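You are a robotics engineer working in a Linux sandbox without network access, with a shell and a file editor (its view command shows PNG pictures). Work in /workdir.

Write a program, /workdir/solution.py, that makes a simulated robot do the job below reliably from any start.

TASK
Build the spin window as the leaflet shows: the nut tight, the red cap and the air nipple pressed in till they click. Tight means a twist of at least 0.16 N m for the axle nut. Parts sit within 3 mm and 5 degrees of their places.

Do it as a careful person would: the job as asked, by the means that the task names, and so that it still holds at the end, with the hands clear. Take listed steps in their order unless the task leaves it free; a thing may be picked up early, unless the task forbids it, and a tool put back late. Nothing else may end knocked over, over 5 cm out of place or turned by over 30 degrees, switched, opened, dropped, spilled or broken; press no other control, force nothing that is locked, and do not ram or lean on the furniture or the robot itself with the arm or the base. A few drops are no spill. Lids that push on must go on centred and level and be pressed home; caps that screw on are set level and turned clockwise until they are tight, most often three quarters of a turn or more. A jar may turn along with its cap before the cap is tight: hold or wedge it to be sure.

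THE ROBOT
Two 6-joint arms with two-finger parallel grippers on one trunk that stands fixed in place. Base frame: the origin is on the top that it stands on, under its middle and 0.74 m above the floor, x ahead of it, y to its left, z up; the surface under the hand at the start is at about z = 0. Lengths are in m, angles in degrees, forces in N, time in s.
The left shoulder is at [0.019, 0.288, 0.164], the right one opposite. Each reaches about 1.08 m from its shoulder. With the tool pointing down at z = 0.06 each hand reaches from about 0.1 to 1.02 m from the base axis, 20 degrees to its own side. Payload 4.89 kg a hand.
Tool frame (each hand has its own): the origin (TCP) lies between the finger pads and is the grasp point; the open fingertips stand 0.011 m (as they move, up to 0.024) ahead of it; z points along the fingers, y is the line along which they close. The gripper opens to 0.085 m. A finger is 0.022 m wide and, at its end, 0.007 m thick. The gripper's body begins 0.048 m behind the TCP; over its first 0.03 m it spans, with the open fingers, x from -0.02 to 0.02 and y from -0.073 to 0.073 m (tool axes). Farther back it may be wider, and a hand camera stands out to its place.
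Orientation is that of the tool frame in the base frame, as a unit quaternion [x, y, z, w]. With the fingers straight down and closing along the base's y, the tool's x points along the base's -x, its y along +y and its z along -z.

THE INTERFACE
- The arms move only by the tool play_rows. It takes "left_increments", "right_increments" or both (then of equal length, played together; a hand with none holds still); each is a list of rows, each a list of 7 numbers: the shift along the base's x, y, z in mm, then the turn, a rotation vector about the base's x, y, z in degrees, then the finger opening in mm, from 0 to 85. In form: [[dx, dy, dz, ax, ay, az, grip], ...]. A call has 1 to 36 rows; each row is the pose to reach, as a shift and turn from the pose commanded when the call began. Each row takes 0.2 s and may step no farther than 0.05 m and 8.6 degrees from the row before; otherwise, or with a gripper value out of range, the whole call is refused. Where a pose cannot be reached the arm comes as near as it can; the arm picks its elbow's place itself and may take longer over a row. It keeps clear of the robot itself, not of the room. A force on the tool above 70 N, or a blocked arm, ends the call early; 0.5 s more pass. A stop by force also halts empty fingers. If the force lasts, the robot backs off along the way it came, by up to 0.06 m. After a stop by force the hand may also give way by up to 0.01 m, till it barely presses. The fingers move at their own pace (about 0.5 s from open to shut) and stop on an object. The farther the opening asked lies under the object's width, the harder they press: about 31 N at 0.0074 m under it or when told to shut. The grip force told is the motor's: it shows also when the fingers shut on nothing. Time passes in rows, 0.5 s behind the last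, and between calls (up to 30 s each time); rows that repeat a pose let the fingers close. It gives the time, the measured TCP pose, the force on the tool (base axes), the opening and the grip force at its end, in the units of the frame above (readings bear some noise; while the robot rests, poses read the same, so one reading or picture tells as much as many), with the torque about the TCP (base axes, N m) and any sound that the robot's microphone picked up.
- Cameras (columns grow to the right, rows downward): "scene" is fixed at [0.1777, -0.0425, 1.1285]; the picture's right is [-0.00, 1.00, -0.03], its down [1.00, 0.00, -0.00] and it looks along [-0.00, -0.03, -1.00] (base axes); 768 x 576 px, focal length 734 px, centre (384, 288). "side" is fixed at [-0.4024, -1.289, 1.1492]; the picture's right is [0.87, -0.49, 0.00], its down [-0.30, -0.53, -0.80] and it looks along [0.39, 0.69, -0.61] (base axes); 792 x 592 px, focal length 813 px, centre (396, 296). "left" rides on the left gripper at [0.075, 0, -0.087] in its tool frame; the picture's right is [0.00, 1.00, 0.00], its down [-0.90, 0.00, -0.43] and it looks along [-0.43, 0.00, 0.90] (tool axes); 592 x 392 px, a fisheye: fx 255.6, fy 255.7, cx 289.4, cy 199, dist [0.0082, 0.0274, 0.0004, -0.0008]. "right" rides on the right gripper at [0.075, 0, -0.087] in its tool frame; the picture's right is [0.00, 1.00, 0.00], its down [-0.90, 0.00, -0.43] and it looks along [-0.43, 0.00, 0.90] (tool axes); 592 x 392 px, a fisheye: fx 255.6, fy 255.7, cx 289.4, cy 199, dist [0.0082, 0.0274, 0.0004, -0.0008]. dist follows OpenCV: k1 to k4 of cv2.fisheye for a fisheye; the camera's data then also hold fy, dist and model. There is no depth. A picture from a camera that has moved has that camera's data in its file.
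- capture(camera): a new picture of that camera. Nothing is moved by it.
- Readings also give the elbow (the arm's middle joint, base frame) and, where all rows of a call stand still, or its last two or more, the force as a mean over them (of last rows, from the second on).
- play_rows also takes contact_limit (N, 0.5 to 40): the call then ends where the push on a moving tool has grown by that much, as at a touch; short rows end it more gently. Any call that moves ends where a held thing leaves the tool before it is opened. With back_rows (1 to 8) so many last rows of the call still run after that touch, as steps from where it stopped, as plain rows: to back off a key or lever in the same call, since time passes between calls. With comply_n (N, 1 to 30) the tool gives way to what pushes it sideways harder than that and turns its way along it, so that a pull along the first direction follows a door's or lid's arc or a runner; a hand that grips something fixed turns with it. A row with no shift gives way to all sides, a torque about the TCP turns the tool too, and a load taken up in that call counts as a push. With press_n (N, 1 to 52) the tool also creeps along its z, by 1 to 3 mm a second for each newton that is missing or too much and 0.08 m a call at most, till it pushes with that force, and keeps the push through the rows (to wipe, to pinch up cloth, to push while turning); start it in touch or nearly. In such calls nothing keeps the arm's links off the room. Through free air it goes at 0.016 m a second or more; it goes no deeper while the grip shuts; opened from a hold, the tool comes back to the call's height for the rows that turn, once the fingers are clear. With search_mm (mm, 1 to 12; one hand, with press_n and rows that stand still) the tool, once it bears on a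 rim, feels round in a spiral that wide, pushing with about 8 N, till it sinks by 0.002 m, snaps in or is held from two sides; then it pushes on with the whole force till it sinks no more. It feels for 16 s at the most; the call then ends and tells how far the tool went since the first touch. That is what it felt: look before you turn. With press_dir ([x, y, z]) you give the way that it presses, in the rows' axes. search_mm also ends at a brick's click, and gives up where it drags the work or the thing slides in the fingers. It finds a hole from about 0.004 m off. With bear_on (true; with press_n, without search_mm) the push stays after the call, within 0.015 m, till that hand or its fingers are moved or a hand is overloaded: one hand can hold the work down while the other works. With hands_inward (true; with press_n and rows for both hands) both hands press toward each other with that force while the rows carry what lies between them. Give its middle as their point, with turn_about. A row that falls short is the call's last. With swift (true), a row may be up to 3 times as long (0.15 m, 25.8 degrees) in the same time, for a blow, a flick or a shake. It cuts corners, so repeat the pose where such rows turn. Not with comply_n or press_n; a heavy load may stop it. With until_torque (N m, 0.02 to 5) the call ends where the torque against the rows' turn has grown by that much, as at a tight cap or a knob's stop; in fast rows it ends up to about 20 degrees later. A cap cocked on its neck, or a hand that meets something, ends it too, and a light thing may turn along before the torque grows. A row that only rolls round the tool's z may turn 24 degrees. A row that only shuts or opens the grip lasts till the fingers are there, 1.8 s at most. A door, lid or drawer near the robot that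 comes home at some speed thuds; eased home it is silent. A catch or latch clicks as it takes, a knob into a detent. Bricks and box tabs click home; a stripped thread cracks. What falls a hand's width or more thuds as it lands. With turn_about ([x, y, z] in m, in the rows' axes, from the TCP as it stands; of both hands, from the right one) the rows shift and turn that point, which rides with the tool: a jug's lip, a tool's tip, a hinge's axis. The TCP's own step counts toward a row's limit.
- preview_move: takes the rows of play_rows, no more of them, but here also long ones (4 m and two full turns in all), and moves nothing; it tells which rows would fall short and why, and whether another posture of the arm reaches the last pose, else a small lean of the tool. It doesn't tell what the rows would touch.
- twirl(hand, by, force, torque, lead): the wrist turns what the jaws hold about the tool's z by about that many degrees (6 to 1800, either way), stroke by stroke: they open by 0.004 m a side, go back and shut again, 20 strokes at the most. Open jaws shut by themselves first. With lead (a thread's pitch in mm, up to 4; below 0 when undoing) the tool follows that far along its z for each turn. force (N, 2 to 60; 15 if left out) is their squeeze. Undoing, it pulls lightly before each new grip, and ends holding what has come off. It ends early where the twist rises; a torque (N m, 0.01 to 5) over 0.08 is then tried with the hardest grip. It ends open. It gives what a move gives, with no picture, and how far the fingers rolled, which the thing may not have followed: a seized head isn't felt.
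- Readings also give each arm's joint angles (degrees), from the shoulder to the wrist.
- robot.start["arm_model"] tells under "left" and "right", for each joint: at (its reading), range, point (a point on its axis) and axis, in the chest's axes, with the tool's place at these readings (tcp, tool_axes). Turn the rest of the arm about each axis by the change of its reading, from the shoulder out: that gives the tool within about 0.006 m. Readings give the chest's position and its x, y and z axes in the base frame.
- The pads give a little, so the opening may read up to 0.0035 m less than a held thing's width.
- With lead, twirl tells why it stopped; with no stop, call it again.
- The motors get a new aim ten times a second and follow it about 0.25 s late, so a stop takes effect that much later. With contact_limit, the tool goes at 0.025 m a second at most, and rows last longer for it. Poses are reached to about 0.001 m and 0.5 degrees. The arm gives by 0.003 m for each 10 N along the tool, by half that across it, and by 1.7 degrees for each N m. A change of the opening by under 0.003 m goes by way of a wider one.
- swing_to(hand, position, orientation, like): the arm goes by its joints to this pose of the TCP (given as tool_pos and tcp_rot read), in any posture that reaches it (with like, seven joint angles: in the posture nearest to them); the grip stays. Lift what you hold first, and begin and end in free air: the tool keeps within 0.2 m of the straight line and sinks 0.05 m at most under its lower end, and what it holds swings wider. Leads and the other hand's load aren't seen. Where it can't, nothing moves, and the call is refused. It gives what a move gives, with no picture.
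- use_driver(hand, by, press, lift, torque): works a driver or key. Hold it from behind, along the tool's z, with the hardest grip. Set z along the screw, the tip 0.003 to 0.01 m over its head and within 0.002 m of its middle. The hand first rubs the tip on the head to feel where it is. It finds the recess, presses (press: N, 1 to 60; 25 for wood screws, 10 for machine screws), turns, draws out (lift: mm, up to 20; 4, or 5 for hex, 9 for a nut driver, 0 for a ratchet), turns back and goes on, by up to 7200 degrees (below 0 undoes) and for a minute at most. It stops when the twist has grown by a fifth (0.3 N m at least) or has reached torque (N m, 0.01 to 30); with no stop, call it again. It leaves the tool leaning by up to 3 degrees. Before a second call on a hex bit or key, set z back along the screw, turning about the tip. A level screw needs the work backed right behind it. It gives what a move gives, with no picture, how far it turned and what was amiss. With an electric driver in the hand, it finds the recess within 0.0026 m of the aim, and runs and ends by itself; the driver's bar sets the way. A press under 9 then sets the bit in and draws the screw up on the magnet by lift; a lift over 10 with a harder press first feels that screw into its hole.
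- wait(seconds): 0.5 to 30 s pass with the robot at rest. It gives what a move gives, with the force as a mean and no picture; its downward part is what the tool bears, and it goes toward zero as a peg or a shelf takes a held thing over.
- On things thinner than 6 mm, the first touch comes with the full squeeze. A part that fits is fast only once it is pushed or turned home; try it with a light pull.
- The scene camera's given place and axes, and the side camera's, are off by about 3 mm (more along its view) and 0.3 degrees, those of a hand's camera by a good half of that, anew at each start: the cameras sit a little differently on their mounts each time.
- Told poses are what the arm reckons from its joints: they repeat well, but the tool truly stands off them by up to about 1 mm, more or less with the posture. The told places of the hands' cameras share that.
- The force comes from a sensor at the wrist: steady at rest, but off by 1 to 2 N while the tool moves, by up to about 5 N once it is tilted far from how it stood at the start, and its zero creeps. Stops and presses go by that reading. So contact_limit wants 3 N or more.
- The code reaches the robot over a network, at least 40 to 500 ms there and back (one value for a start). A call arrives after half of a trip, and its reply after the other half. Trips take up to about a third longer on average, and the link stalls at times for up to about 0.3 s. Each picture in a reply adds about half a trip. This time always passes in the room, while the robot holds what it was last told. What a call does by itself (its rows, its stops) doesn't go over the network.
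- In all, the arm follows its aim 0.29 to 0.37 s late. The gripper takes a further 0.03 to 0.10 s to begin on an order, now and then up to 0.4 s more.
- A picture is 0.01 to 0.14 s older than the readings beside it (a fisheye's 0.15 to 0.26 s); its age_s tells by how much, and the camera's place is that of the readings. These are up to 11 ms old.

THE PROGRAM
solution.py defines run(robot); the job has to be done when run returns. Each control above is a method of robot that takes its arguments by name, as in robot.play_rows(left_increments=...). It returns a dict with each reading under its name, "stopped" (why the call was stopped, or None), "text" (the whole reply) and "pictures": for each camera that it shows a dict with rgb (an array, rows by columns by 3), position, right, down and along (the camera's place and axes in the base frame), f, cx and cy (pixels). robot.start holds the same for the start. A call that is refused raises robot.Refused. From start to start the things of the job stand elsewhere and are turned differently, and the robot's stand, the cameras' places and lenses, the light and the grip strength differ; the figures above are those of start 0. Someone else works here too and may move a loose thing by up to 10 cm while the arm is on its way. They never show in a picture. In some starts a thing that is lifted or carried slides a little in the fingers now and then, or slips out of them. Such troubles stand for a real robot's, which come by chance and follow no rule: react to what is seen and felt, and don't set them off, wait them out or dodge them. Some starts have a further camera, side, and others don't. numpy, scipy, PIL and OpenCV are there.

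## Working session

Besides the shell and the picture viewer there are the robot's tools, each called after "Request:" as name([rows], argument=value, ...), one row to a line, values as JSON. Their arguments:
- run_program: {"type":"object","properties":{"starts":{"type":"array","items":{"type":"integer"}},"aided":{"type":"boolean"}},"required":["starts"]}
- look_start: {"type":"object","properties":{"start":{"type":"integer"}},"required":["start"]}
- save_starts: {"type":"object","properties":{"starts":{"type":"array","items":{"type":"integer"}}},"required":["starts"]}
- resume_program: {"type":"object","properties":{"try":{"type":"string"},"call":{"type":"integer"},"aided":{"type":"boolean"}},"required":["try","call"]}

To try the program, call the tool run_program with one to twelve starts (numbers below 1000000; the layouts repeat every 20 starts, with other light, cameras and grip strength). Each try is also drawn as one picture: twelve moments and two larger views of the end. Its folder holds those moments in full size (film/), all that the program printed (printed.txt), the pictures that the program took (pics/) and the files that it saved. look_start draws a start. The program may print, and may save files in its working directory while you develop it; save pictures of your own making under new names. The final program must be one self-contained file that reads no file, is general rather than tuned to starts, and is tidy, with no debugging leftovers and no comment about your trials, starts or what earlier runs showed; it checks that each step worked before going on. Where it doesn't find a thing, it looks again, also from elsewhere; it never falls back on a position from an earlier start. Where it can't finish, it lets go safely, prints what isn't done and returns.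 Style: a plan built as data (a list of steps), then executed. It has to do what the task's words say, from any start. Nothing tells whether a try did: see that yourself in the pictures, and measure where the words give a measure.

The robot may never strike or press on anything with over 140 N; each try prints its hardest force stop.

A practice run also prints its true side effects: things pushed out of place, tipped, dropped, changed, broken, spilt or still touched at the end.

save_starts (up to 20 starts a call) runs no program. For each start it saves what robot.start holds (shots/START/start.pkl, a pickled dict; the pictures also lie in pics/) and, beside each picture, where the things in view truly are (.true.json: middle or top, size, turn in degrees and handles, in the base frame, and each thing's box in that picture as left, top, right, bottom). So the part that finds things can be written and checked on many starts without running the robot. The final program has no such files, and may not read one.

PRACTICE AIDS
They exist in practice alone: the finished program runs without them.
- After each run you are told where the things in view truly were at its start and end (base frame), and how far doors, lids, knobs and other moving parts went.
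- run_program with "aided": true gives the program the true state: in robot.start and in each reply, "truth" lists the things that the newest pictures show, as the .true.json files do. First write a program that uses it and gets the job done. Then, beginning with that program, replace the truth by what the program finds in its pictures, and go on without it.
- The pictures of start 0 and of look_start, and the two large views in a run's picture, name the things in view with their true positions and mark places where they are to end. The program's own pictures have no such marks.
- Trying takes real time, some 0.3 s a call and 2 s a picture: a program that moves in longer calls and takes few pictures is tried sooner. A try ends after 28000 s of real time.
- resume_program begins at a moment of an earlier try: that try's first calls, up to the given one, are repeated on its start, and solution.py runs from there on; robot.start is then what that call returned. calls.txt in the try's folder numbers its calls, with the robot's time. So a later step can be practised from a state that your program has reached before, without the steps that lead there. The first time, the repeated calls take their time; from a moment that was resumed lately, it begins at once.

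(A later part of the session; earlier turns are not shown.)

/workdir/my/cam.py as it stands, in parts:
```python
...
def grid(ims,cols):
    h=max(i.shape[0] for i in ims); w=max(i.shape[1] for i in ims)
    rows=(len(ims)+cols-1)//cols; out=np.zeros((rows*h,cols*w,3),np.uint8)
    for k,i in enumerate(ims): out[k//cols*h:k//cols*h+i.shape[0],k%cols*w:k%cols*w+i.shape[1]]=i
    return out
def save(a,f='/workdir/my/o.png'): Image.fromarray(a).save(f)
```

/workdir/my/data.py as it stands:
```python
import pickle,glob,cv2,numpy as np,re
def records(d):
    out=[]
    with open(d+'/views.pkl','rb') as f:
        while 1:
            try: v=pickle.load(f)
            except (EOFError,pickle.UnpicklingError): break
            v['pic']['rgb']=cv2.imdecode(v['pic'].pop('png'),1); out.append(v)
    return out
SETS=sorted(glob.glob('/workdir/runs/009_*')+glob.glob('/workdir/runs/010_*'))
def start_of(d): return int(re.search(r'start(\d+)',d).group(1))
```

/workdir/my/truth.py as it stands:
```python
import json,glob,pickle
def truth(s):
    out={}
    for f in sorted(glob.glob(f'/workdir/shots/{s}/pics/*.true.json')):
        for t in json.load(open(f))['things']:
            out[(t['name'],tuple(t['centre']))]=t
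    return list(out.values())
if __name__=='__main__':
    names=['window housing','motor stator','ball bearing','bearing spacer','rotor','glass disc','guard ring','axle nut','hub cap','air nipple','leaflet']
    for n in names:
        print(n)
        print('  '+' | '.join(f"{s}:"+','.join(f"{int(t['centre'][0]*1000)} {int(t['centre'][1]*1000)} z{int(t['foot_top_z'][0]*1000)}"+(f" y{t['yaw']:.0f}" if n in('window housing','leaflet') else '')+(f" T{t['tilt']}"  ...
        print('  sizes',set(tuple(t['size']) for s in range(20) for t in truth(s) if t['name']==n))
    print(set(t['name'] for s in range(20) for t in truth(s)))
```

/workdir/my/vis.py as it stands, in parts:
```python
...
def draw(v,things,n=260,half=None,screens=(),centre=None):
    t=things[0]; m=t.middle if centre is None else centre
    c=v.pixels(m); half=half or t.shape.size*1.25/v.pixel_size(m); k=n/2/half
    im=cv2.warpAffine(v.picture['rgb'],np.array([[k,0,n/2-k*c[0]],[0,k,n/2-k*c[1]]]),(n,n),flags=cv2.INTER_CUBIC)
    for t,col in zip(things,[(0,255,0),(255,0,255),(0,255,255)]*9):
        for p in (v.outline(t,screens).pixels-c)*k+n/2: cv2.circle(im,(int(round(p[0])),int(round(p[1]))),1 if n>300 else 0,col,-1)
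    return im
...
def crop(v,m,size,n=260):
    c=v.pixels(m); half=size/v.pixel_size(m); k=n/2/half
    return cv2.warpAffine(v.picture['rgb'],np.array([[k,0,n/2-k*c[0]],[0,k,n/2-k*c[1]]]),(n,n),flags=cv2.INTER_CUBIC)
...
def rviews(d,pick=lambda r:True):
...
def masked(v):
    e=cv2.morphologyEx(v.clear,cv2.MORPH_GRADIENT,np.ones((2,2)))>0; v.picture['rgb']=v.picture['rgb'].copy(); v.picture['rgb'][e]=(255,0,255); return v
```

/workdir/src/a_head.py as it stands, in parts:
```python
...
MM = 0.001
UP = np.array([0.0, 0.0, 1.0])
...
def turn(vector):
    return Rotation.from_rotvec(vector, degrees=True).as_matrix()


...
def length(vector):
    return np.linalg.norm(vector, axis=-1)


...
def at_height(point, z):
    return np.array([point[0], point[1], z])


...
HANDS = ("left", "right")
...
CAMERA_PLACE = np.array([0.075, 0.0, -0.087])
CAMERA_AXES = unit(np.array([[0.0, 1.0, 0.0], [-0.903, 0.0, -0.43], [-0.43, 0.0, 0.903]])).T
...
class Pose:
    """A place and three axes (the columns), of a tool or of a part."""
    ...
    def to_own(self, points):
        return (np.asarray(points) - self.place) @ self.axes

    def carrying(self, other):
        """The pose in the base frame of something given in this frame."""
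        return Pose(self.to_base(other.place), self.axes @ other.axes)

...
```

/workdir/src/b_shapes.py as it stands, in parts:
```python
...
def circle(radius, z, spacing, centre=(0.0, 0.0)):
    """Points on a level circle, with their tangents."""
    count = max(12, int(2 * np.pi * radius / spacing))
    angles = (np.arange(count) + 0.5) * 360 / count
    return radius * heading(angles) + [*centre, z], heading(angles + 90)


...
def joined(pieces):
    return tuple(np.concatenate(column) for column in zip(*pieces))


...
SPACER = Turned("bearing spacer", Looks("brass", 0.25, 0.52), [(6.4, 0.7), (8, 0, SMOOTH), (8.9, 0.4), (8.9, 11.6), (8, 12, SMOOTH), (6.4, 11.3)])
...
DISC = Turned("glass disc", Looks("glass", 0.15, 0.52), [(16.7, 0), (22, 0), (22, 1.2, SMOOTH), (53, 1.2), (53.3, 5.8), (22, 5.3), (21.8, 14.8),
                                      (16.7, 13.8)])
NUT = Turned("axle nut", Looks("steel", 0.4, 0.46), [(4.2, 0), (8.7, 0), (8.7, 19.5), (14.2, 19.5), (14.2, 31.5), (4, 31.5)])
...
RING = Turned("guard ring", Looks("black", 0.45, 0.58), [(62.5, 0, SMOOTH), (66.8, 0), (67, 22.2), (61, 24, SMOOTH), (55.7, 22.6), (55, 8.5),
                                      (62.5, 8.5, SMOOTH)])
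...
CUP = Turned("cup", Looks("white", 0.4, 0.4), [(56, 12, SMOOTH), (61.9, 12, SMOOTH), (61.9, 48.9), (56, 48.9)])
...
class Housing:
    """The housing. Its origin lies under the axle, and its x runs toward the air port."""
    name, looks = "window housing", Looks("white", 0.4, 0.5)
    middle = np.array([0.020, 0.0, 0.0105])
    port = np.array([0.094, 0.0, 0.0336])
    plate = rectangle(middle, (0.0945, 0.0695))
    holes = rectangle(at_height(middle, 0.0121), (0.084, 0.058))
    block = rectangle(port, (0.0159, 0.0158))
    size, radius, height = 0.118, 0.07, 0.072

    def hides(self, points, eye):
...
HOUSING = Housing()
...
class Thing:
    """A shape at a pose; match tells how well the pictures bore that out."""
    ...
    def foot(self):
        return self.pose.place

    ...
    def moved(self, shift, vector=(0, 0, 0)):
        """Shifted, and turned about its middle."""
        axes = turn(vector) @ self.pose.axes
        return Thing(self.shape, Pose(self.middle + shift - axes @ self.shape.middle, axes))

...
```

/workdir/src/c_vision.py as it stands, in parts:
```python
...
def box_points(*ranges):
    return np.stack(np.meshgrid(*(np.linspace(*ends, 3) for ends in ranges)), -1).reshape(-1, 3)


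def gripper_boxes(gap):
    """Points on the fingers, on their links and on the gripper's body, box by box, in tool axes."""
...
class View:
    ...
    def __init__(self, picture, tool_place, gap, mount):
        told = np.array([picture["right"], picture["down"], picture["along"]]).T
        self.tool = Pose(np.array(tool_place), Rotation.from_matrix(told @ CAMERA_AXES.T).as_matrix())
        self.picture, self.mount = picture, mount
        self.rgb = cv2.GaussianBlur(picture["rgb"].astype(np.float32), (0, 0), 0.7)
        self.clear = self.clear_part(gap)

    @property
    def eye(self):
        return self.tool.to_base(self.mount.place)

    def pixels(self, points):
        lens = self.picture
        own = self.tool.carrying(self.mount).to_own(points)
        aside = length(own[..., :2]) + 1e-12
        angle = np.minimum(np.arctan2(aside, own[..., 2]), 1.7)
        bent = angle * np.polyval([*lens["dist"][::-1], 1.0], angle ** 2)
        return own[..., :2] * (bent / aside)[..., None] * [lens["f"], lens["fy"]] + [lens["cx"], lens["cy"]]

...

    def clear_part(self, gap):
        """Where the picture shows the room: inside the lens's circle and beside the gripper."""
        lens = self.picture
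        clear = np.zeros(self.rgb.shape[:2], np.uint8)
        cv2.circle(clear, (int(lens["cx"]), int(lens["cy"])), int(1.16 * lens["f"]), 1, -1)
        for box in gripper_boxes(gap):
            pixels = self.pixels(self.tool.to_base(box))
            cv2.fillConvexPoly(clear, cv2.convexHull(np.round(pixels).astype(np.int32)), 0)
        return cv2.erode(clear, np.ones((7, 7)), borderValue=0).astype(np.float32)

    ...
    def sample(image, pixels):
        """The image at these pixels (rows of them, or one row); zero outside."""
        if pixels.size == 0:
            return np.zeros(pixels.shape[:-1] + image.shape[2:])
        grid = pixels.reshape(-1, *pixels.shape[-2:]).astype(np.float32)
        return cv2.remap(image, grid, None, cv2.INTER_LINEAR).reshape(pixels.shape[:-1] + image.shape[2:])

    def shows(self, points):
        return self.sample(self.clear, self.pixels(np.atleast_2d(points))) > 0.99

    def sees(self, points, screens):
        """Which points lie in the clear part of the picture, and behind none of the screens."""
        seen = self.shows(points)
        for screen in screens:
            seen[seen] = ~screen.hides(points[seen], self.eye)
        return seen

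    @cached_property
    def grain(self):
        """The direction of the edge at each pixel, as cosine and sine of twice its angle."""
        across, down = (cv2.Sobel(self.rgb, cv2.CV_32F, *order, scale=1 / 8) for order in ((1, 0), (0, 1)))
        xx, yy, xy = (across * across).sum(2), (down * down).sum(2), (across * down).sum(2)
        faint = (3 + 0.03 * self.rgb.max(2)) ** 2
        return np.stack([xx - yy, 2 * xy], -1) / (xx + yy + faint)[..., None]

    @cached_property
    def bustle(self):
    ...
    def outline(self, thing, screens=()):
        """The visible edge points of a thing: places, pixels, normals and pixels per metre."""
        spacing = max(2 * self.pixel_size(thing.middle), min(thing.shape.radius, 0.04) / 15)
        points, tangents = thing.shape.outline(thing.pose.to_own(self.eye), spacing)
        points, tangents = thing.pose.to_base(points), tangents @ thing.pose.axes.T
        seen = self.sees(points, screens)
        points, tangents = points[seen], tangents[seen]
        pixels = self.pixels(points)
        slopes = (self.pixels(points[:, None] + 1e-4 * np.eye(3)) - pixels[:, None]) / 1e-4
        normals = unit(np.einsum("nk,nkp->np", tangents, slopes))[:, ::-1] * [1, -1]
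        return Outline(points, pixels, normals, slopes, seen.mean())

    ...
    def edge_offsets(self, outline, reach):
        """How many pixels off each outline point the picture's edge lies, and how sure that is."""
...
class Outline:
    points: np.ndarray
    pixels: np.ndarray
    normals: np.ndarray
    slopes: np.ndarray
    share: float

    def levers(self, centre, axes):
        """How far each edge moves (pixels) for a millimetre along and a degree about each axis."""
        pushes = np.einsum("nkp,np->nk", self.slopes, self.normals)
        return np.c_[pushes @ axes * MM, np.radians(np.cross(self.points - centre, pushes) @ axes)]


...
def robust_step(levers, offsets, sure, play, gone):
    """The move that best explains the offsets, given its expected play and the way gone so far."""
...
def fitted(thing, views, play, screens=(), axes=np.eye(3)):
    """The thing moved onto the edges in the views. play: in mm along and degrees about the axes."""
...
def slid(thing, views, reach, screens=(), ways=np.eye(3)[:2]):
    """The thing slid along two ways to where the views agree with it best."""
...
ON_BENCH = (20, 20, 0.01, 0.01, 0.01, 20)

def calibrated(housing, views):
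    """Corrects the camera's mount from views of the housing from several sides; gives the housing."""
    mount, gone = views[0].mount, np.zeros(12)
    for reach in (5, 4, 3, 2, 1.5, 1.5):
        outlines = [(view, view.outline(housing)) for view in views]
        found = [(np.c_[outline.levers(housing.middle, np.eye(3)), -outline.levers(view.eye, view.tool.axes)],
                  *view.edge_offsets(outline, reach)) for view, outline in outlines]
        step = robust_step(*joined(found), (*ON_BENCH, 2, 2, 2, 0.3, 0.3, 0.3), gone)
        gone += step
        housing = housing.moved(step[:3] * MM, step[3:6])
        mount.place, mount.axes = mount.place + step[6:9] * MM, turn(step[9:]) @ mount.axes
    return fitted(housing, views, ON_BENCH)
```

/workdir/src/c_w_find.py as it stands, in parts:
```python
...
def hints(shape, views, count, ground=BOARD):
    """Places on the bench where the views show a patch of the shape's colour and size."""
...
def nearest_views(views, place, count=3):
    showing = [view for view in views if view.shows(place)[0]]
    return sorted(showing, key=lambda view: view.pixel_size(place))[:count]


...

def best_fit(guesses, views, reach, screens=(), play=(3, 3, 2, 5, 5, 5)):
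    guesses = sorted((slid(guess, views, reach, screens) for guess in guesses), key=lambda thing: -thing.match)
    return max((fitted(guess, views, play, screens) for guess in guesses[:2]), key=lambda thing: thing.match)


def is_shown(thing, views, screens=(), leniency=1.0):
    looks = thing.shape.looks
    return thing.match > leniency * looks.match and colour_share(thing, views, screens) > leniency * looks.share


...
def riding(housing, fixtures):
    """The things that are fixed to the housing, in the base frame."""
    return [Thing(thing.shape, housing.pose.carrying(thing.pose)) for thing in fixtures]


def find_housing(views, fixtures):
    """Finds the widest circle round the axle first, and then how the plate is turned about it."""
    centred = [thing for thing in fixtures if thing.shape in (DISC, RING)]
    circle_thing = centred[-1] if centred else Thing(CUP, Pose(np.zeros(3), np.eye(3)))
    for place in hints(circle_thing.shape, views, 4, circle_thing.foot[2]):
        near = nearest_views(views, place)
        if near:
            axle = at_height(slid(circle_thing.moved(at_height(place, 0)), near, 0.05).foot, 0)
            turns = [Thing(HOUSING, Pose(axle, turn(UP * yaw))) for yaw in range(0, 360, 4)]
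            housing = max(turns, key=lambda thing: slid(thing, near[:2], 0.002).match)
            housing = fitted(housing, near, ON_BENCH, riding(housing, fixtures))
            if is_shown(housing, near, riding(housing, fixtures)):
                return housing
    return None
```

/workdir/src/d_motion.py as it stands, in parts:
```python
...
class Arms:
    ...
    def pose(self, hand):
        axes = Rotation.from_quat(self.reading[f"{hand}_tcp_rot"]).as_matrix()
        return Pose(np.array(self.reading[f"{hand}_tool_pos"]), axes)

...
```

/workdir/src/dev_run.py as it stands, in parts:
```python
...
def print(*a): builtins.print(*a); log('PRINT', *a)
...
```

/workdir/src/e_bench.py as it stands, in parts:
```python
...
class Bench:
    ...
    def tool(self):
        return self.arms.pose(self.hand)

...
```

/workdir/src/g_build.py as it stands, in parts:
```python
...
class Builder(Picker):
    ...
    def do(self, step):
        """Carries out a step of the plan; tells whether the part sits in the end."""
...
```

View /workdir/my/o.png

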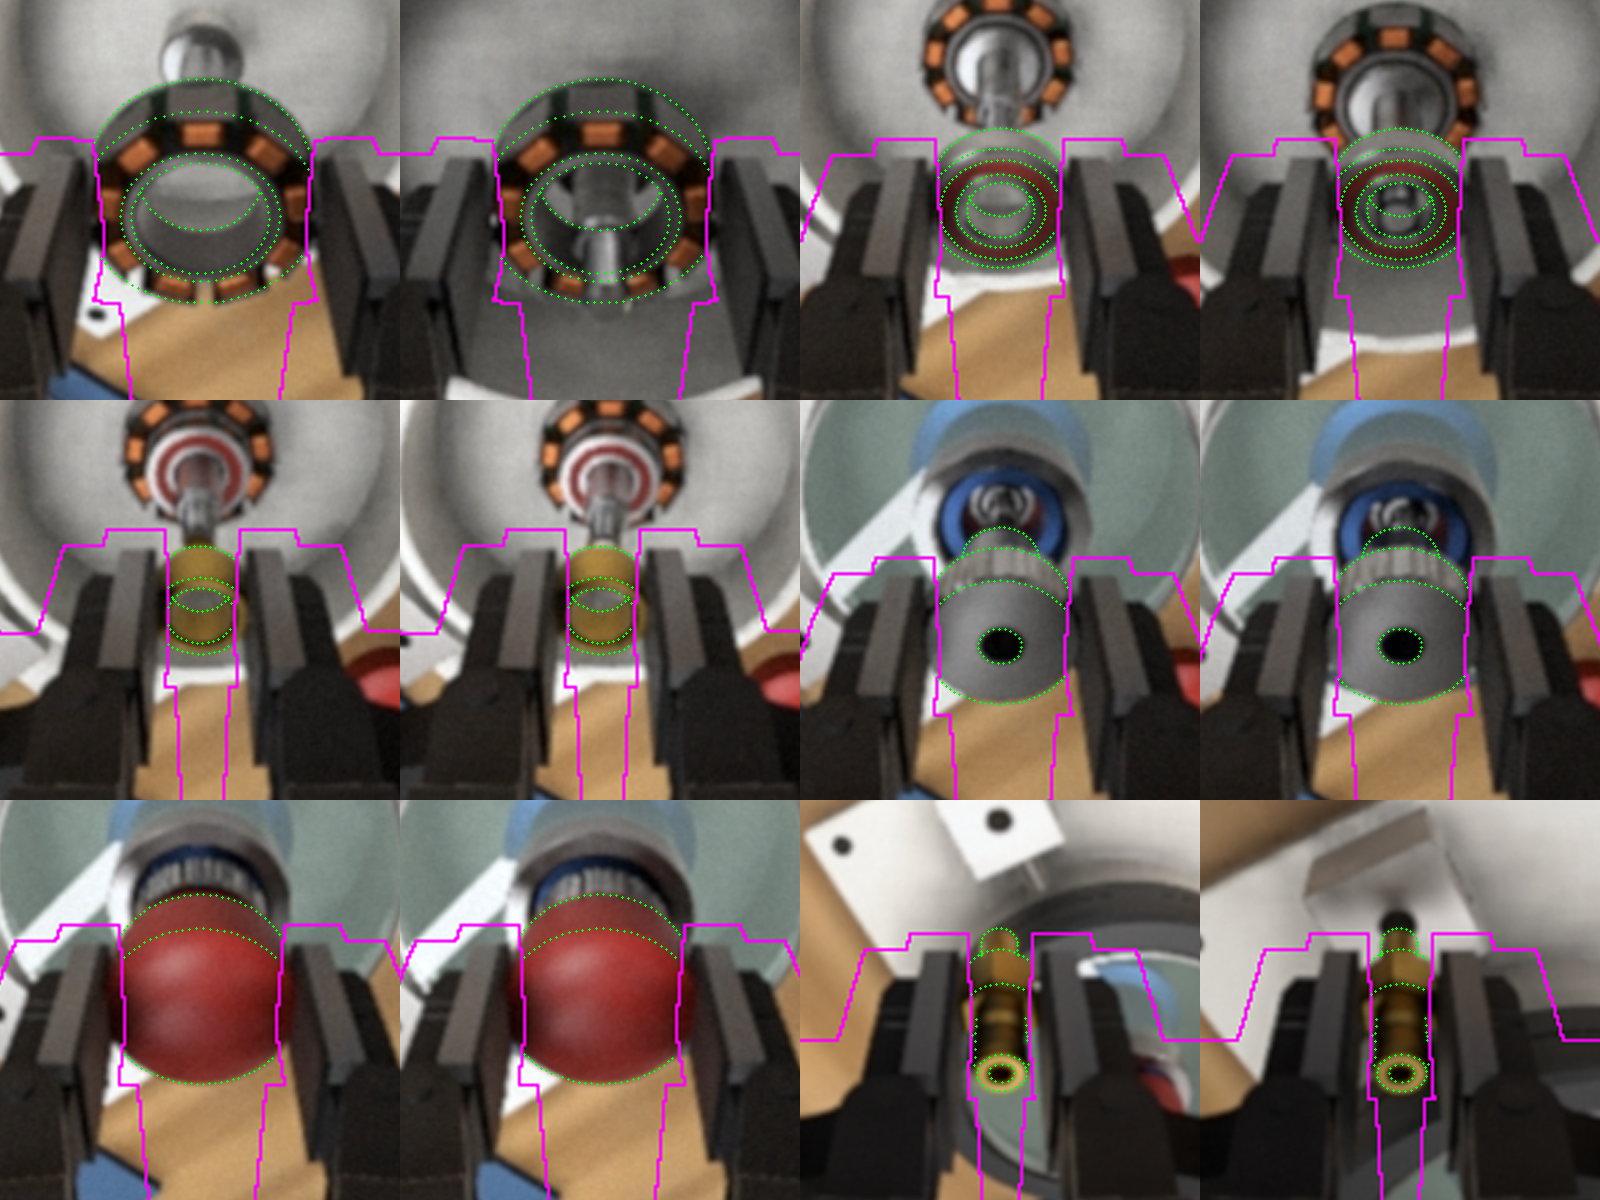

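```bash
cd /workdir && for s in 41 43; do grep -E '<measure_housing|>do' runs/011_start$s/log.txt | sed 's/.*foot//; s/tilt 0.0 m//; s/  */ /g; s/ -\?0\. *\]/]/' | tr '\n' ';'; echo; done; cd my; cat > t12.py <<'E'
from vis import *
V=rviews('011_start41',lambda r:r['tag'].endswith('screw_on'))
ims=[]
for v in V[-4:]:
    sc=riding(v.housing,v.fixtures)
    H=fitted(slid(v.housing,[v],.003,sc),[v],ON_BENCH,sc)
    im=cv2.resize(masked(v).picture['rgb'],None,fx=1.5,fy=1.5,interpolation=cv2.INTER_CUBIC)
    for p in (v.outline(H,sc).pixels+.5)*1.5-.5: cv2.circle(im,tuple(np.round(p).astype(int).tolist()),1,(0,255,0),-1)
    ims.append(im)
save(grid(ims,2))
E
python t12.py
```

```text
 >do motor stator; [ 187.85 -129.97] 0.85; [ 187.99 -129.89] 0.86; [ 187.92 -129.97] 0.85; >do ball bearing; [ 187.96 -129.83] 0.86; [ 188.05 -129.83] 0.86; [ 187.92 -130.06] 0.85; >do bearing spacer; [ 187.74 -129.86] 0.87; [ 187.8 -129.8] 0.88; [ 187.95 -129.91] 0.86; [ 187.88 -129.98] 0.85; >do ball bearing; [ 187.66 -130.07] 0.86; [ 187.99 -130.04] 0.84; [ 187.75 -129.92] 0.85; >do rotor; [ 187.89 -130.01] 0.87; [ 188.01 -129.94] 0.85; [ 187.87 -129.9] 0.85; >do glass disc; [ 185.07 -132.18] 0.81; [ 185.09 -132.03] 0.81; [ 184.99 -132.35] 0.79; >do axle nut; [ 184.89 -132.22] 0.80; [ 185.06 -132.35] 0.84; [ 185.13 -132.43] 0.84; [ 185.06 -132.8] 0.84; [ 189.78 -128.63] 0.74; [ 189.92 -128.64] 0.74; [ 189.68 -128.44] 0.76; [ 189.86 -128.22] 0.76; [ 190.03 -127.9 0.01] 0.74; [ 185.05 -130.71 0.01] 0.77; >do hub cap; [ 188.5 -130.11 0.01] 0.81; [ 188.29 -130.28 0.01] 0.80; [ 188.54 -130.28 0.01] 0.81; >do guard ring; [ 185.8 -132.56 0.01] 0.86; [ 185.93 -132.43 0.01] 0.88; [ 185.43 -132.45 0.01] 0.86; >do air nipple; [ 185.27 -131.87 0.01] 0.88; [ 185.36 -131.63 0.01] 0.86; [ 184.94 -131.92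 0.01] 0.82;
 >do motor stator; [335.9 -84.45] 0.82; [335.71 -84.26] 0.83; [335.86 -84.37] 0.83; >do ball bearing; [335.96 -84.4] 0.83; [335.82 -84.43] 0.83; [335.85 -84.52] 0.83; >do bearing spacer; [335.81 -84.42] 0.85; [335.78 -84.32] 0.86; [335.63 -84.33] 0.85; [335.79 -84.04] 0.84; [335.83 -84.5] 0.86; [335.7 -84.42] 0.84; [335.66 -84.22] 0.85; >do ball bearing; [335.72 -84.21] 0.85; [335.47 -84.01] 0.83; [335.69 -84.14] 0.84; >do rotor; [335.48 -84.21] 0.85; [335.57 -84.1 0.01] 0.81; [335.59 -84.09 0.01] 0.83; >do glass disc; [335.07 -83.89 0.01] 0.84; [335.04 -83.98 0.01] 0.84; [335.17 -84.15 0.01] 0.82; >do axle nut; [335.37 -84.05 0.01] 0.80; [335.51 -84.16 0.01] 0.80; [335.48 -84. 0.01] 0.80; [335.78 -84.2 0.01] 0.83; [335.52 -84.18 0.01] 0.84; [335.57 -83.94 0.01] 0.84; [335.59 -84.01 0.01] 0.84; [335.72 -83.97 0.01] 0.82; [335.48 -84.06 0.01] 0.83; [335.45 -83.89 0.01] 0.83; [335.14 -84.03 0.01] 0.80; >do hub cap; [335.22 -83.92 0.01] 0.80; [335.18 -84.12 0.01] 0.80; [335.22 -84.24 0.01] 0.80; >do guard ring; [334.65 -83.77 0.01] 0.82; [334.48 -83.68 0.01] 0.86; [334.84 -83.74 0.01] 0.91; >do air nipple; [335.19 -84.02 0.01] 0.90; [334.73 -84.01 0.01] 0.88; [334.75 -84.02 0.01] 0.89;Traceback (most recent call last):
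  File "/workdir/my/t12.py", line 10, in <module>
    save(grid(ims,2))
         ~~~~^^^^^^^
  File "/workdir/my/cam.py", line 29, in grid
    h=max(i.shape[0] for i in ims); w=max(i.shape[1] for i in ims)
ValueError: max() iterable argument is empty
```

View /workdir/my/o.png

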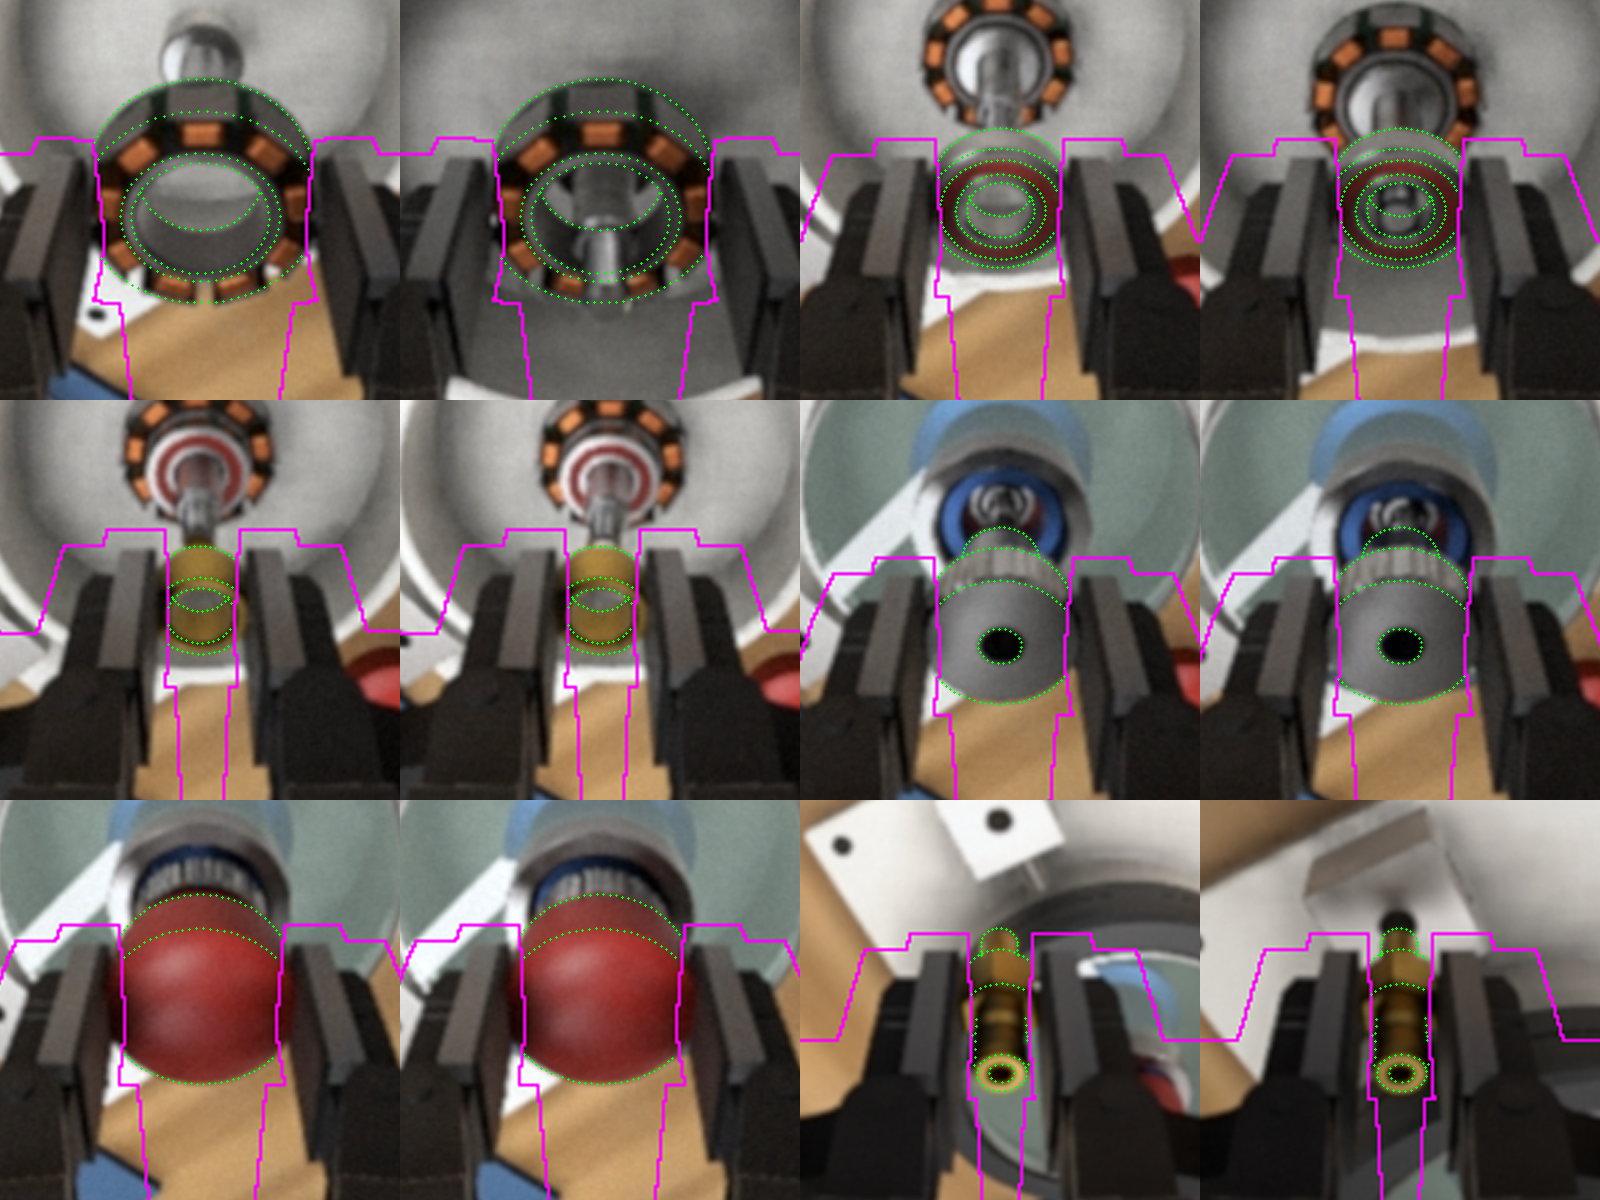

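```bash
cd /workdir && awk '/>calibrate/{n++} n==1' runs/011_start41/log.txt | head -16 | sed 's/0\.0,/0,/g' | cut -c1-200; cd my; cat > t12.py <<'E'
from vis import *
for d in ('011_start41','011_start43'):
  V=rviews(d)
  for h in HANDS:
    vs=[v for v in V if v.hand==h and v.tag.endswith('calibrate')]; m=[v for v in V if v.hand==h][-1].mount
    print(h,[round(v.tool.yaw) for v in vs],(m.place-CAMERA_PLACE)*1000,Rotation.from_matrix(m.axes@CAMERA_AXES.T).as_rotvec(degrees=True))
    print([ (v.tool.to_own(v.picture['position'])-CAMERA_PLACE)*1000 for v in vs])
E
python t12.py
```

```text
  >calibrate 
  #29 preview every row is in reach 
  #30 t=36.6 play r 3x[2.6, 45.5, -69.2, 0.1, 0.2, 10.2, 85.0]  -> [182.7, -114.3, 140.2] F [-0.4, 0.3, 0.0] Tz 0.03 g 85.1 0.2
  #31 t=37.8 wait r   -> [182.8, -114.3, 140.5] F [-0.1, -0.3, -0.5] Tz 0.02 g 85.1 0.1
  #32 capture right
  #33 preview every row is in reach 
  #34 t=41.6 play r 13x[22.8, -16.2, -0.5, -0.2, -0.4, -90.2, 85.0]  -> [205.2, -131.0, 139.8] F [-0.7, -0.3, -0.4] Tz 0.01 g 85.1 0.1
  #35 t=42.7 wait r   -> [205.1, -131.0, 139.8] F [-1.0, -0.4, -0.4] Tz 0.01 g 85.1 0.1
  #36 capture right
  #37 preview every row is in reach 
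  #38 t=46.3 play r 12x[-12.3, -21.8, 0.2, 0.3, 0.2, -79.6, 85.0]  -> [192.9, -152.7, 139.9] F [-0.6, 0.1, -0.2] Tz 0.0 g 85.1 0.0
  #39 t=47.5 wait r   -> [192.9, -152.7, 140.0] F [-0.7, 0.4, 0.0] Tz 0.01 g 85.1 0.0
  #40 capture right
  #41 t=56.1 play r 36x[-573.9, -542.9, 130, -0.3, 0.1, -58.4, 85.0]  -> [-380.9, -695.3, 270.3] F [-0.5, -0.1, -0.4] Tz 0.01 g 85.1 0.0
  #42 t=61.7 play l 24x[801.0, -276.7, 0.7, -0.2, -0.3, -147.9, 85.0]  -> [420, 418.8, 270.1] F [-0.2, 0, -0.3] Tz 0.0 g 85.1 0.2
  #43 preview every row is in reach 
left [-100, -10, 70] [ 1.56 -0.25 -0.21] [ 0.14 -0.08  0.  ]
[array([0.12, 0.75, 0.26]), array([-0.69, -0.05,  0.14]), array([-0.28, -0.37, -0.15])]
right [100, 10, -70] [-0.65  0.66  3.43] [ 0.22 -0.12 -0.01]
[array([0.14, 1.03, 0.42]), array([1.  , 0.26, 0.4 ]), array([-0.09, -1.03,  0.42])]
left [-100, -10, 70] [ 0.39 -0.21 -1.09] [-0.14 -0.2   0.  ]
[array([ 0.28, -0.21, -0.14]), array([ 0.14,  0.34, -0.02]), array([-0.33,  0.02, -0.16])]
right [100, 10, -70] [1.   0.1  1.77] [-0.17 -0.28  0.01]
[array([0.85, 0.07, 0.35]), array([ 0.14, -0.94,  0.41]), array([-0.74, -0.42,  0.15])]
```

```bash
cd /workdir && python - <<'E'
s=open('src/c_vision.py').read()
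a=s.index('def calibrated(')
s=s[:a]+'''def calibrated(housing, views, screens):
    """Corrects the camera's mount till its views from several sides agree; gives the housing if they do."""
    mount = views[0].mount
    mount.place, mount.axes = CAMERA_PLACE, CAMERA_AXES
    singles = [fitted(slid(housing, [view], 0.012, screens), [view], (20, 20, 5, 0.01, 0.01, 20), screens) for view in views]
    equations = np.vstack([np.c_[np.eye(3)[:, :2], -view.tool.axes] for view in views])
    rough = np.linalg.lstsq(equations, np.concatenate([single.foot for single in singles]), rcond=None)[0]
    housing = Thing(HOUSING, Pose(at_height(rough, 0), singles[0].pose.axes))
    mount.place, gone = mount.place + rough[2:], np.zeros(12)
    for reach in (3, 2, 1.5, 1.5):
        outlines = [(view, view.outline(housing, screens)) for view in views]
        found = [(np.c_[outline.levers(housing.middle, np.eye(3)), -outline.levers(view.eye, view.tool.axes)],
                  *view.edge_offsets(outline, reach)) for view, outline in outlines]
        step = robust_step(*joined(found), (*ON_BENCH, 2, 2, 2, 0.3, 0.3, 0.3), gone)
        gone += step
        housing = housing.moved(step[:3] * MM, step[3:6])
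        mount.place, mount.axes = mount.place + step[6:9] * MM, turn(step[9:]) @ mount.axes
    singles = [fitted(housing, [view], ON_BENCH, screens) for view in views]
    agreed = all(single.match > HOUSING.looks.match and length(single.foot - housing.foot) < 0.6 * MM for single in singles)
    return housing if agreed else None
'''
s=s.replace('''    def shows(self, points):
        return self.sample(self.clear, self.pixels(np.atleast_2d(points))) > 0.99
''','''    def shows(self, points):
        """Which points lie in the clear part of the picture, or between the fingertips."""
        points = np.atleast_2d(points)
        between = (abs(self.tool.to_own(points) - [0, 0, 0.02]) < [0.03, self.gap / 2 + 0.5 * MM, 0.04]).all(-1)
        return between | (self.sample(self.clear, self.pixels(points)) > 0.99)
''').replace('''        """Which points lie in the clear part of the picture, and behind none of the screens."""''','''        """Which points the picture shows with none of the screens in the way."""''')
s=s.replace("self.picture, self.mount = picture, mount\n","self.picture, self.gap, self.mount = picture, gap, mount\n").replace("        self.clear = self.clear_part(gap)\n","")
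s=s.replace("    def clear_part(self, gap):","    @cached_property\n    def clear(self):").replace("for box in gripper_boxes(gap):\n            pixels","for box in gripper_boxes(self.gap):\n            pixels")
s=s.replace("return Outline(points, pixels, normals, slopes, seen.mean())","return Outline(points, pixels, normals, slopes)").replace("    share: float\n","")
open('src/c_vision.py','w').write(s)
E
cd my; cat > t12.py <<'E'
from vis import *
for d in ('011_start41','011_start43'):
  V=rviews(d)
  for h in HANDS:
    vs=[v for v in V if v.hand==h and v.tag.endswith('calibrate')]; m=vs[0].mount
    for v in V:
        if v.hand==h: v.mount=m
    H=calibrated(find_housing(vs[:1],[]),vs,[])
    print(h,H.foot*1000,(m.place-CAMERA_PLACE)*1000,Rotation.from_matrix(m.axes@CAMERA_AXES.T).as_rotvec(degrees=True))
  last=None
  for v in V:
    if not v.tag.endswith('correction'): last=None; continue
    last=last or v.held
    part=Thing(last.shape,v.tool.carrying(last.pose)); x,y,z=v.tool.axes.T
    f = lambda t: f'{v.tool.to_own(t.foot)*1000} {np.degrees(v.tool.axes.T @ t.axis)[:2]} m {t.match:.2f}'
    firm = fitted(part, [v], (2, .5, 0.15, 0.2, 0.2, 0.2), axes=v.tool.axes)
    guesses = [slid(part.moved(0, tilt * y), [v], 0.008, ways=np.array([x, z])) for tilt in (0, -10, 10)]
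    loose = fitted(max(guesses, key=lambda guess: guess.match), [v], (3, .5, 3, 1, 5, 1), axes=v.tool.axes)
    if part.shape in (SPACER,NUT,DISC,RING): print(part.shape.name,v.tool.to_own(part.foot)*1000,f(firm),f(loose))
E
python t12.py | sed 's/  */ /g; s/\[ /[/g'
```

```text
left [187.77 -130.18 0. ] [1.63 -0.34 -0.19] [0.12 -0.1 -0.01]
right [187.86 -130.21 -0. ] [-3.95 0.49 3.46] [0.29 -0.16 -0.01]
bearing spacer [-0.18 -0.06 26.89] [-0.01 -0.16 26.9 ] [0.26 0.22] m 0.57 [0.03 -0.07 26.94] [-1.32 0.19] m 0.60
bearing spacer [-0.18 -0.06 26.89] [-0.16 -0.03 26.9 ] [0.22 0.24] m 0.70 [0.39 -0.04 26.46] [-2.26 0.19] m 0.72
bearing spacer [-0.18 -0.06 26.89] [-0.46 -0.07 26.91] [0.24 0.24] m 0.60 [-0.88 -0.05 28.03] [-1.6 0.28] m 0.60
glass disc [-0. -0.29 30.3 ] [0.14 0.32 30.29] [0. -0.17] m 0.68 [0.09 0.34 30.41] [0.13 0.23] m 0.68
glass disc [-0. -0.29 30.3 ] [0.23 0.19 30.3 ] [-0.03 -0.17] m 0.72 [0.21 0.23 30.4 ] [0.06 0.16] m 0.72
axle nut [0.37 -0.71 44.85] [1.3 -0.8 44.87] [0.02 0.02] m 0.14 [5.16 0.43 40.85] [-15.3 -0.67] m 0.58
axle nut [0.37 -0.71 44.85] [1.75 -0.83 44.86] [0.01 0.01] m 0.19 [5.45 0.54 40.42] [-15.21 -0.77] m 0.60
axle nut [0.37 -0.71 44.85] [1.61 -0.52 44.86] [-0. 0.02] m 0.14 [5.18 0.54 40.65] [-15.03 -0.76] m 0.56
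guard ring [0.33 -60.62 40.04] [0.11 -60.48 39.77] [-0.22 0.68] m 0.87 [0.05 -60.46 39.61] [-0.29 1.1 ] m 0.86
guard ring [0.33 -60.62 40.04] [0.14 -60.43 39.78] [-0.22 0.69] m 0.83 [0.11 -60.44 39.69] [-0.34 1.07] m 0.82
left [335.95 -84.35 -0. ] [0.32 -0.24 -1.13] [-0.15 -0.18 0.01]Traceback (most recent call last):
  File "/workdir/my/t12.py", line 8, in <module>
    H=calibrated(find_housing(vs[:1],[]),vs,[])
  File "/workdir/src/c_vision.py", line 223, in calibrated
    singles = [fitted(slid(housing, [view], 0.012, screens), [view], (20, 20, 5, 0.01, 0.01, 20), screens) for view in views]
                      ~~~~^^^^^^^^^^^^^^^^^^^^^^^^^^^^^^^^^
  File "/workdir/src/c_vision.py", line 206, in slid
    step = 1.6 * min(view.pixel_size(thing.middle) for view in views)
                 ~~~^^^^^^^^^^^^^^^^^^^^^^^^^^^^^^^^^^^^^^^^^^^^^^^^^
  File "/workdir/src/c_vision.py", line 206, in <genexpr>
    step = 1.6 * min(view.pixel_size(thing.middle) for view in views)
                                     ^^^^^^^^^^^^
AttributeError: 'NoneType' object has no attribute 'middle'
```

```bash
cd /workdir && python - <<'E'
s=open('src/c_w_find.py').read()
a=s.index('def find_housing(')
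s=s[:a]+'''def find_housing(views, fixtures):
    """Finds the widest circle round the axle first, and then how the plate is turned about it."""
    covers = [thing for thing in fixtures if thing.shape in (DISC, RING)]
    widest = covers[-1] if covers else Thing(CUP, Pose(np.zeros(3), np.eye(3)))
    for place in hints(widest.shape, views, 4, widest.foot[2]):
        near = nearest_views(views, place) or views
        starts = at_height(place, 0) + box_points((-0.035, 0.035), (-0.035, 0.035), (0, 0))[::3]
        axle = at_height(best([slid(widest.moved(start), near, 0.018) for start in starts]).foot, 0)
        housing = best([slid(Thing(HOUSING, Pose(axle, turn(UP * yaw))), near[:2], 0.002) for yaw in range(0, 360, 3)])
        housing = fitted(housing, near, ON_BENCH, riding(housing, fixtures))
        if is_shown(housing, near, riding(housing, fixtures)):
            return housing
    return None
'''
s=s.replace('''    return max((fitted(guess, views, play, screens) for guess in guesses[:2]), key=lambda thing: thing.match)''','''    return best([fitted(guess, views, play, screens) for guess in guesses[:2]])''')
s=s.replace('''def best_fit(''','''def best(things):
    return max(things, key=lambda thing: thing.match)


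def best_fit(''')
open('src/c_w_find.py','w').write(s)
E
cd my; cat > t13.py <<'E'
from vis import *
from multiprocessing import Pool
def job(d):
  out=[]
  for v in rviews(d,lambda r:r['tag'].endswith(('correction','is_seated')))[::2]:
    sc=[*riding(v.housing,v.fixtures),*([v.carried] if v.held else [])]
    G=fitted(slid(v.housing,[v],.005,sc),[v],ON_BENCH,sc)
    t=time.time(); H=find_housing([v],v.fixtures)
    wrong=max(fitted(Thing(HOUSING,Pose(G.foot,turn(UP*a)@G.pose.axes)),[v],ON_BENCH,sc).match for a in (8,-10,40,90,180))
    out.append('%d: %.2f wrong %.2f '%(len(v.fixtures),G.match,wrong)+('%.2f %.1f'%(H.match,length(H.middle-G.middle)*1000) if H else 'none')+' %.1fs'%(time.time()-t))
  print(' | '.join(out))
Pool(2).map(job,('011_start41','011_start43'))
E
python t13.py;  python t12.py | sed 's/  */ /g; s/\[ /[/g' | tail -n 13
```

```text
0: 0.85 wrong 0.41 none 1.6s | 0: 0.85 wrong 0.47 0.85 0.0 0.6s | 1: 0.86 wrong 0.47 none 1.3s | 2: 0.87 wrong 0.47 0.87 0.0 0.6s | 2: 0.86 wrong 0.45 none 1.3s | 3: 0.86 wrong 0.45 0.86 0.0 0.6s | 3: 0.85 wrong 0.46 0.85 0.0 0.6s | 4: 0.85 wrong 0.42 none 1.3s | 5: 0.79 wrong 0.34 0.74 0.0 0.7s | 5: 0.80 wrong 0.40 0.80 0.0 0.6s | 6: 0.84 wrong 0.41 0.84 0.0 0.8s | 6: 0.77 wrong 0.38 0.76 0.0 0.7s | 7: 0.80 wrong 0.34 0.80 0.0 0.7s | 8: 0.82 wrong 0.26 none 1.5s | 8: 0.59 wrong 0.25 0.59 0.0 0.7s | 9: 0.86 wrong 0.21 none 1.9s
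0: 0.82 wrong 0.42 0.73 0.0 0.6s | 0: 0.83 wrong 0.47 0.83 0.0 0.6s | 1: 0.83 wrong 0.46 0.83 0.0 0.6s | 2: 0.85 wrong 0.49 0.85 0.0 0.6s | 2: 0.85 wrong 0.48 0.85 0.0 0.6s | 2: 0.86 wrong 0.50 0.86 0.0 0.6s | 2: 0.85 wrong 0.49 0.85 0.0 0.6s | 3: 0.83 wrong 0.46 0.83 0.0 0.6s | 4: 0.85 wrong 0.46 0.71 0.0 0.6s | 4: 0.83 wrong 0.47 0.83 0.0 0.6s | 5: 0.84 wrong 0.40 0.81 0.0 0.7s | 6: 0.80 wrong 0.38 0.80 0.0 0.7s | 6: 0.80 wrong 0.34 0.80 0.0 0.7s | 7: 0.80 wrong 0.38 0.80 0.0 0.8s | 8: 0.82 wrong 0.39 none 1.5s | 8: 0.61 wrong 0.27 0.61 0.0 0.8s | 9: 0.88 wrong 0.21 none 2.1s
right [335.42 -84.23 0. ] [0.99 0.14 1.77] [-0.16 -0.28 0.03]
bearing spacer [-0.63 -0.02 26.59] [-0.43 -0.15 26.61] [-0. -0.01] m 0.48 [-3.18 0.04 30.8 ] [0.23 -0.35] m 0.53
bearing spacer [-0.63 -0.02 26.59] [-0.38 -0.18 26.62] [-0.01 -0.01] m 0.51 [-3. -0.03 30.38] [0.45 -0.19] m 0.56
bearing spacer [-0.63 -0.02 26.59] [-0.51 -0.11 26.62] [0. -0.02] m 0.49 [-3.08 0.03 30.33] [0.82 -0.28] m 0.55
bearing spacer [-0.63 -0.02 26.59] [-0.84 -0.1 26.58] [0.01 -0.01] m 0.49 [0.08 -0.08 25.19] [0.39 -0.28] m 0.49
bearing spacer [-0.63 -0.02 26.59] [-0.38 -0.13 26.61] [-0.02 -0.01] m 0.50 [-3.34 -0.09 31.58] [-1.56 -0.29] m 0.55
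bearing spacer [-0.63 -0.02 26.59] [-0.74 -0.04 26.59] [0.01 -0. ] m 0.50 [-0.75 -0.04 26.36] [1.01 -0.14] m 0.51
glass disc [-0.27 0.36 29.56] [-0.25 0.11 29.51] [-0.06 -0.08] m 0.62 [-0.15 0.09 29.28] [-0.53 0.09] m 0.62
glass disc [-0.27 0.36 29.56] [-0.18 0.12 29.55] [-0.04 -0.1 ] m 0.65 [-0.14 0.09 29.43] [-0.35 -0.08] m 0.66
axle nut [-0.11 -0.16 44.68] [0.08 0.13 44.73] [-0.03 -0.22] m 0.52 [-0.84 -0.09 46.08] [-0.15 0.24] m 0.54
axle nut [-0.11 -0.16 44.68] [0.21 0.14 44.7 ] [-0.06 -0.22] m 0.50 [0.89 0.01 45.06] [-1.96 0.1 ] m 0.52
guard ring [0. -60.76 40.67] [0.21 -60.2 40.88] [0.08 0.06] m 0.78 [0.11 -60.37 41.49] [-0.01 0.44] m 0.78
guard ring [0. -60.76 40.67] [0.25 -60.16 40.86] [0.05 0.05] m 0.73 [0.1 -60.42 41.63] [-0.05 0.56] m 0.74
```

```bash
cd /workdir && sed -i 's/Looks("white", 0.4, 0.5)/Looks("white", 0.3, 0.6)/' src/b_shapes.py; cd my; cat > t11.py <<'E'
from vis import *
ims=[]
for d,ks in (('011_start43',(0,3)),('011_start41',(0,1))):
    V=[v for v in rviews(d,lambda r:r['tag'].endswith('correction')) if v.held.shape is SPACER]
    for k in ks:
        v=V[k]; T=fitted(Thing(SPACER,v.tool.carrying(V[0].held.pose)),[v],(2,.5,.1,.1,.1,.1),axes=v.tool.axes)
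        v.picture['rgb']=np.clip(v.picture['rgb']*1.6,0,255).astype(np.uint8)
        ims+=[crop(v,T.middle,T.shape.size*1.25,400),draw(v,[T],400)]
save(grid(ims,4))
E
python t11.py
```

```text
(no output)
```

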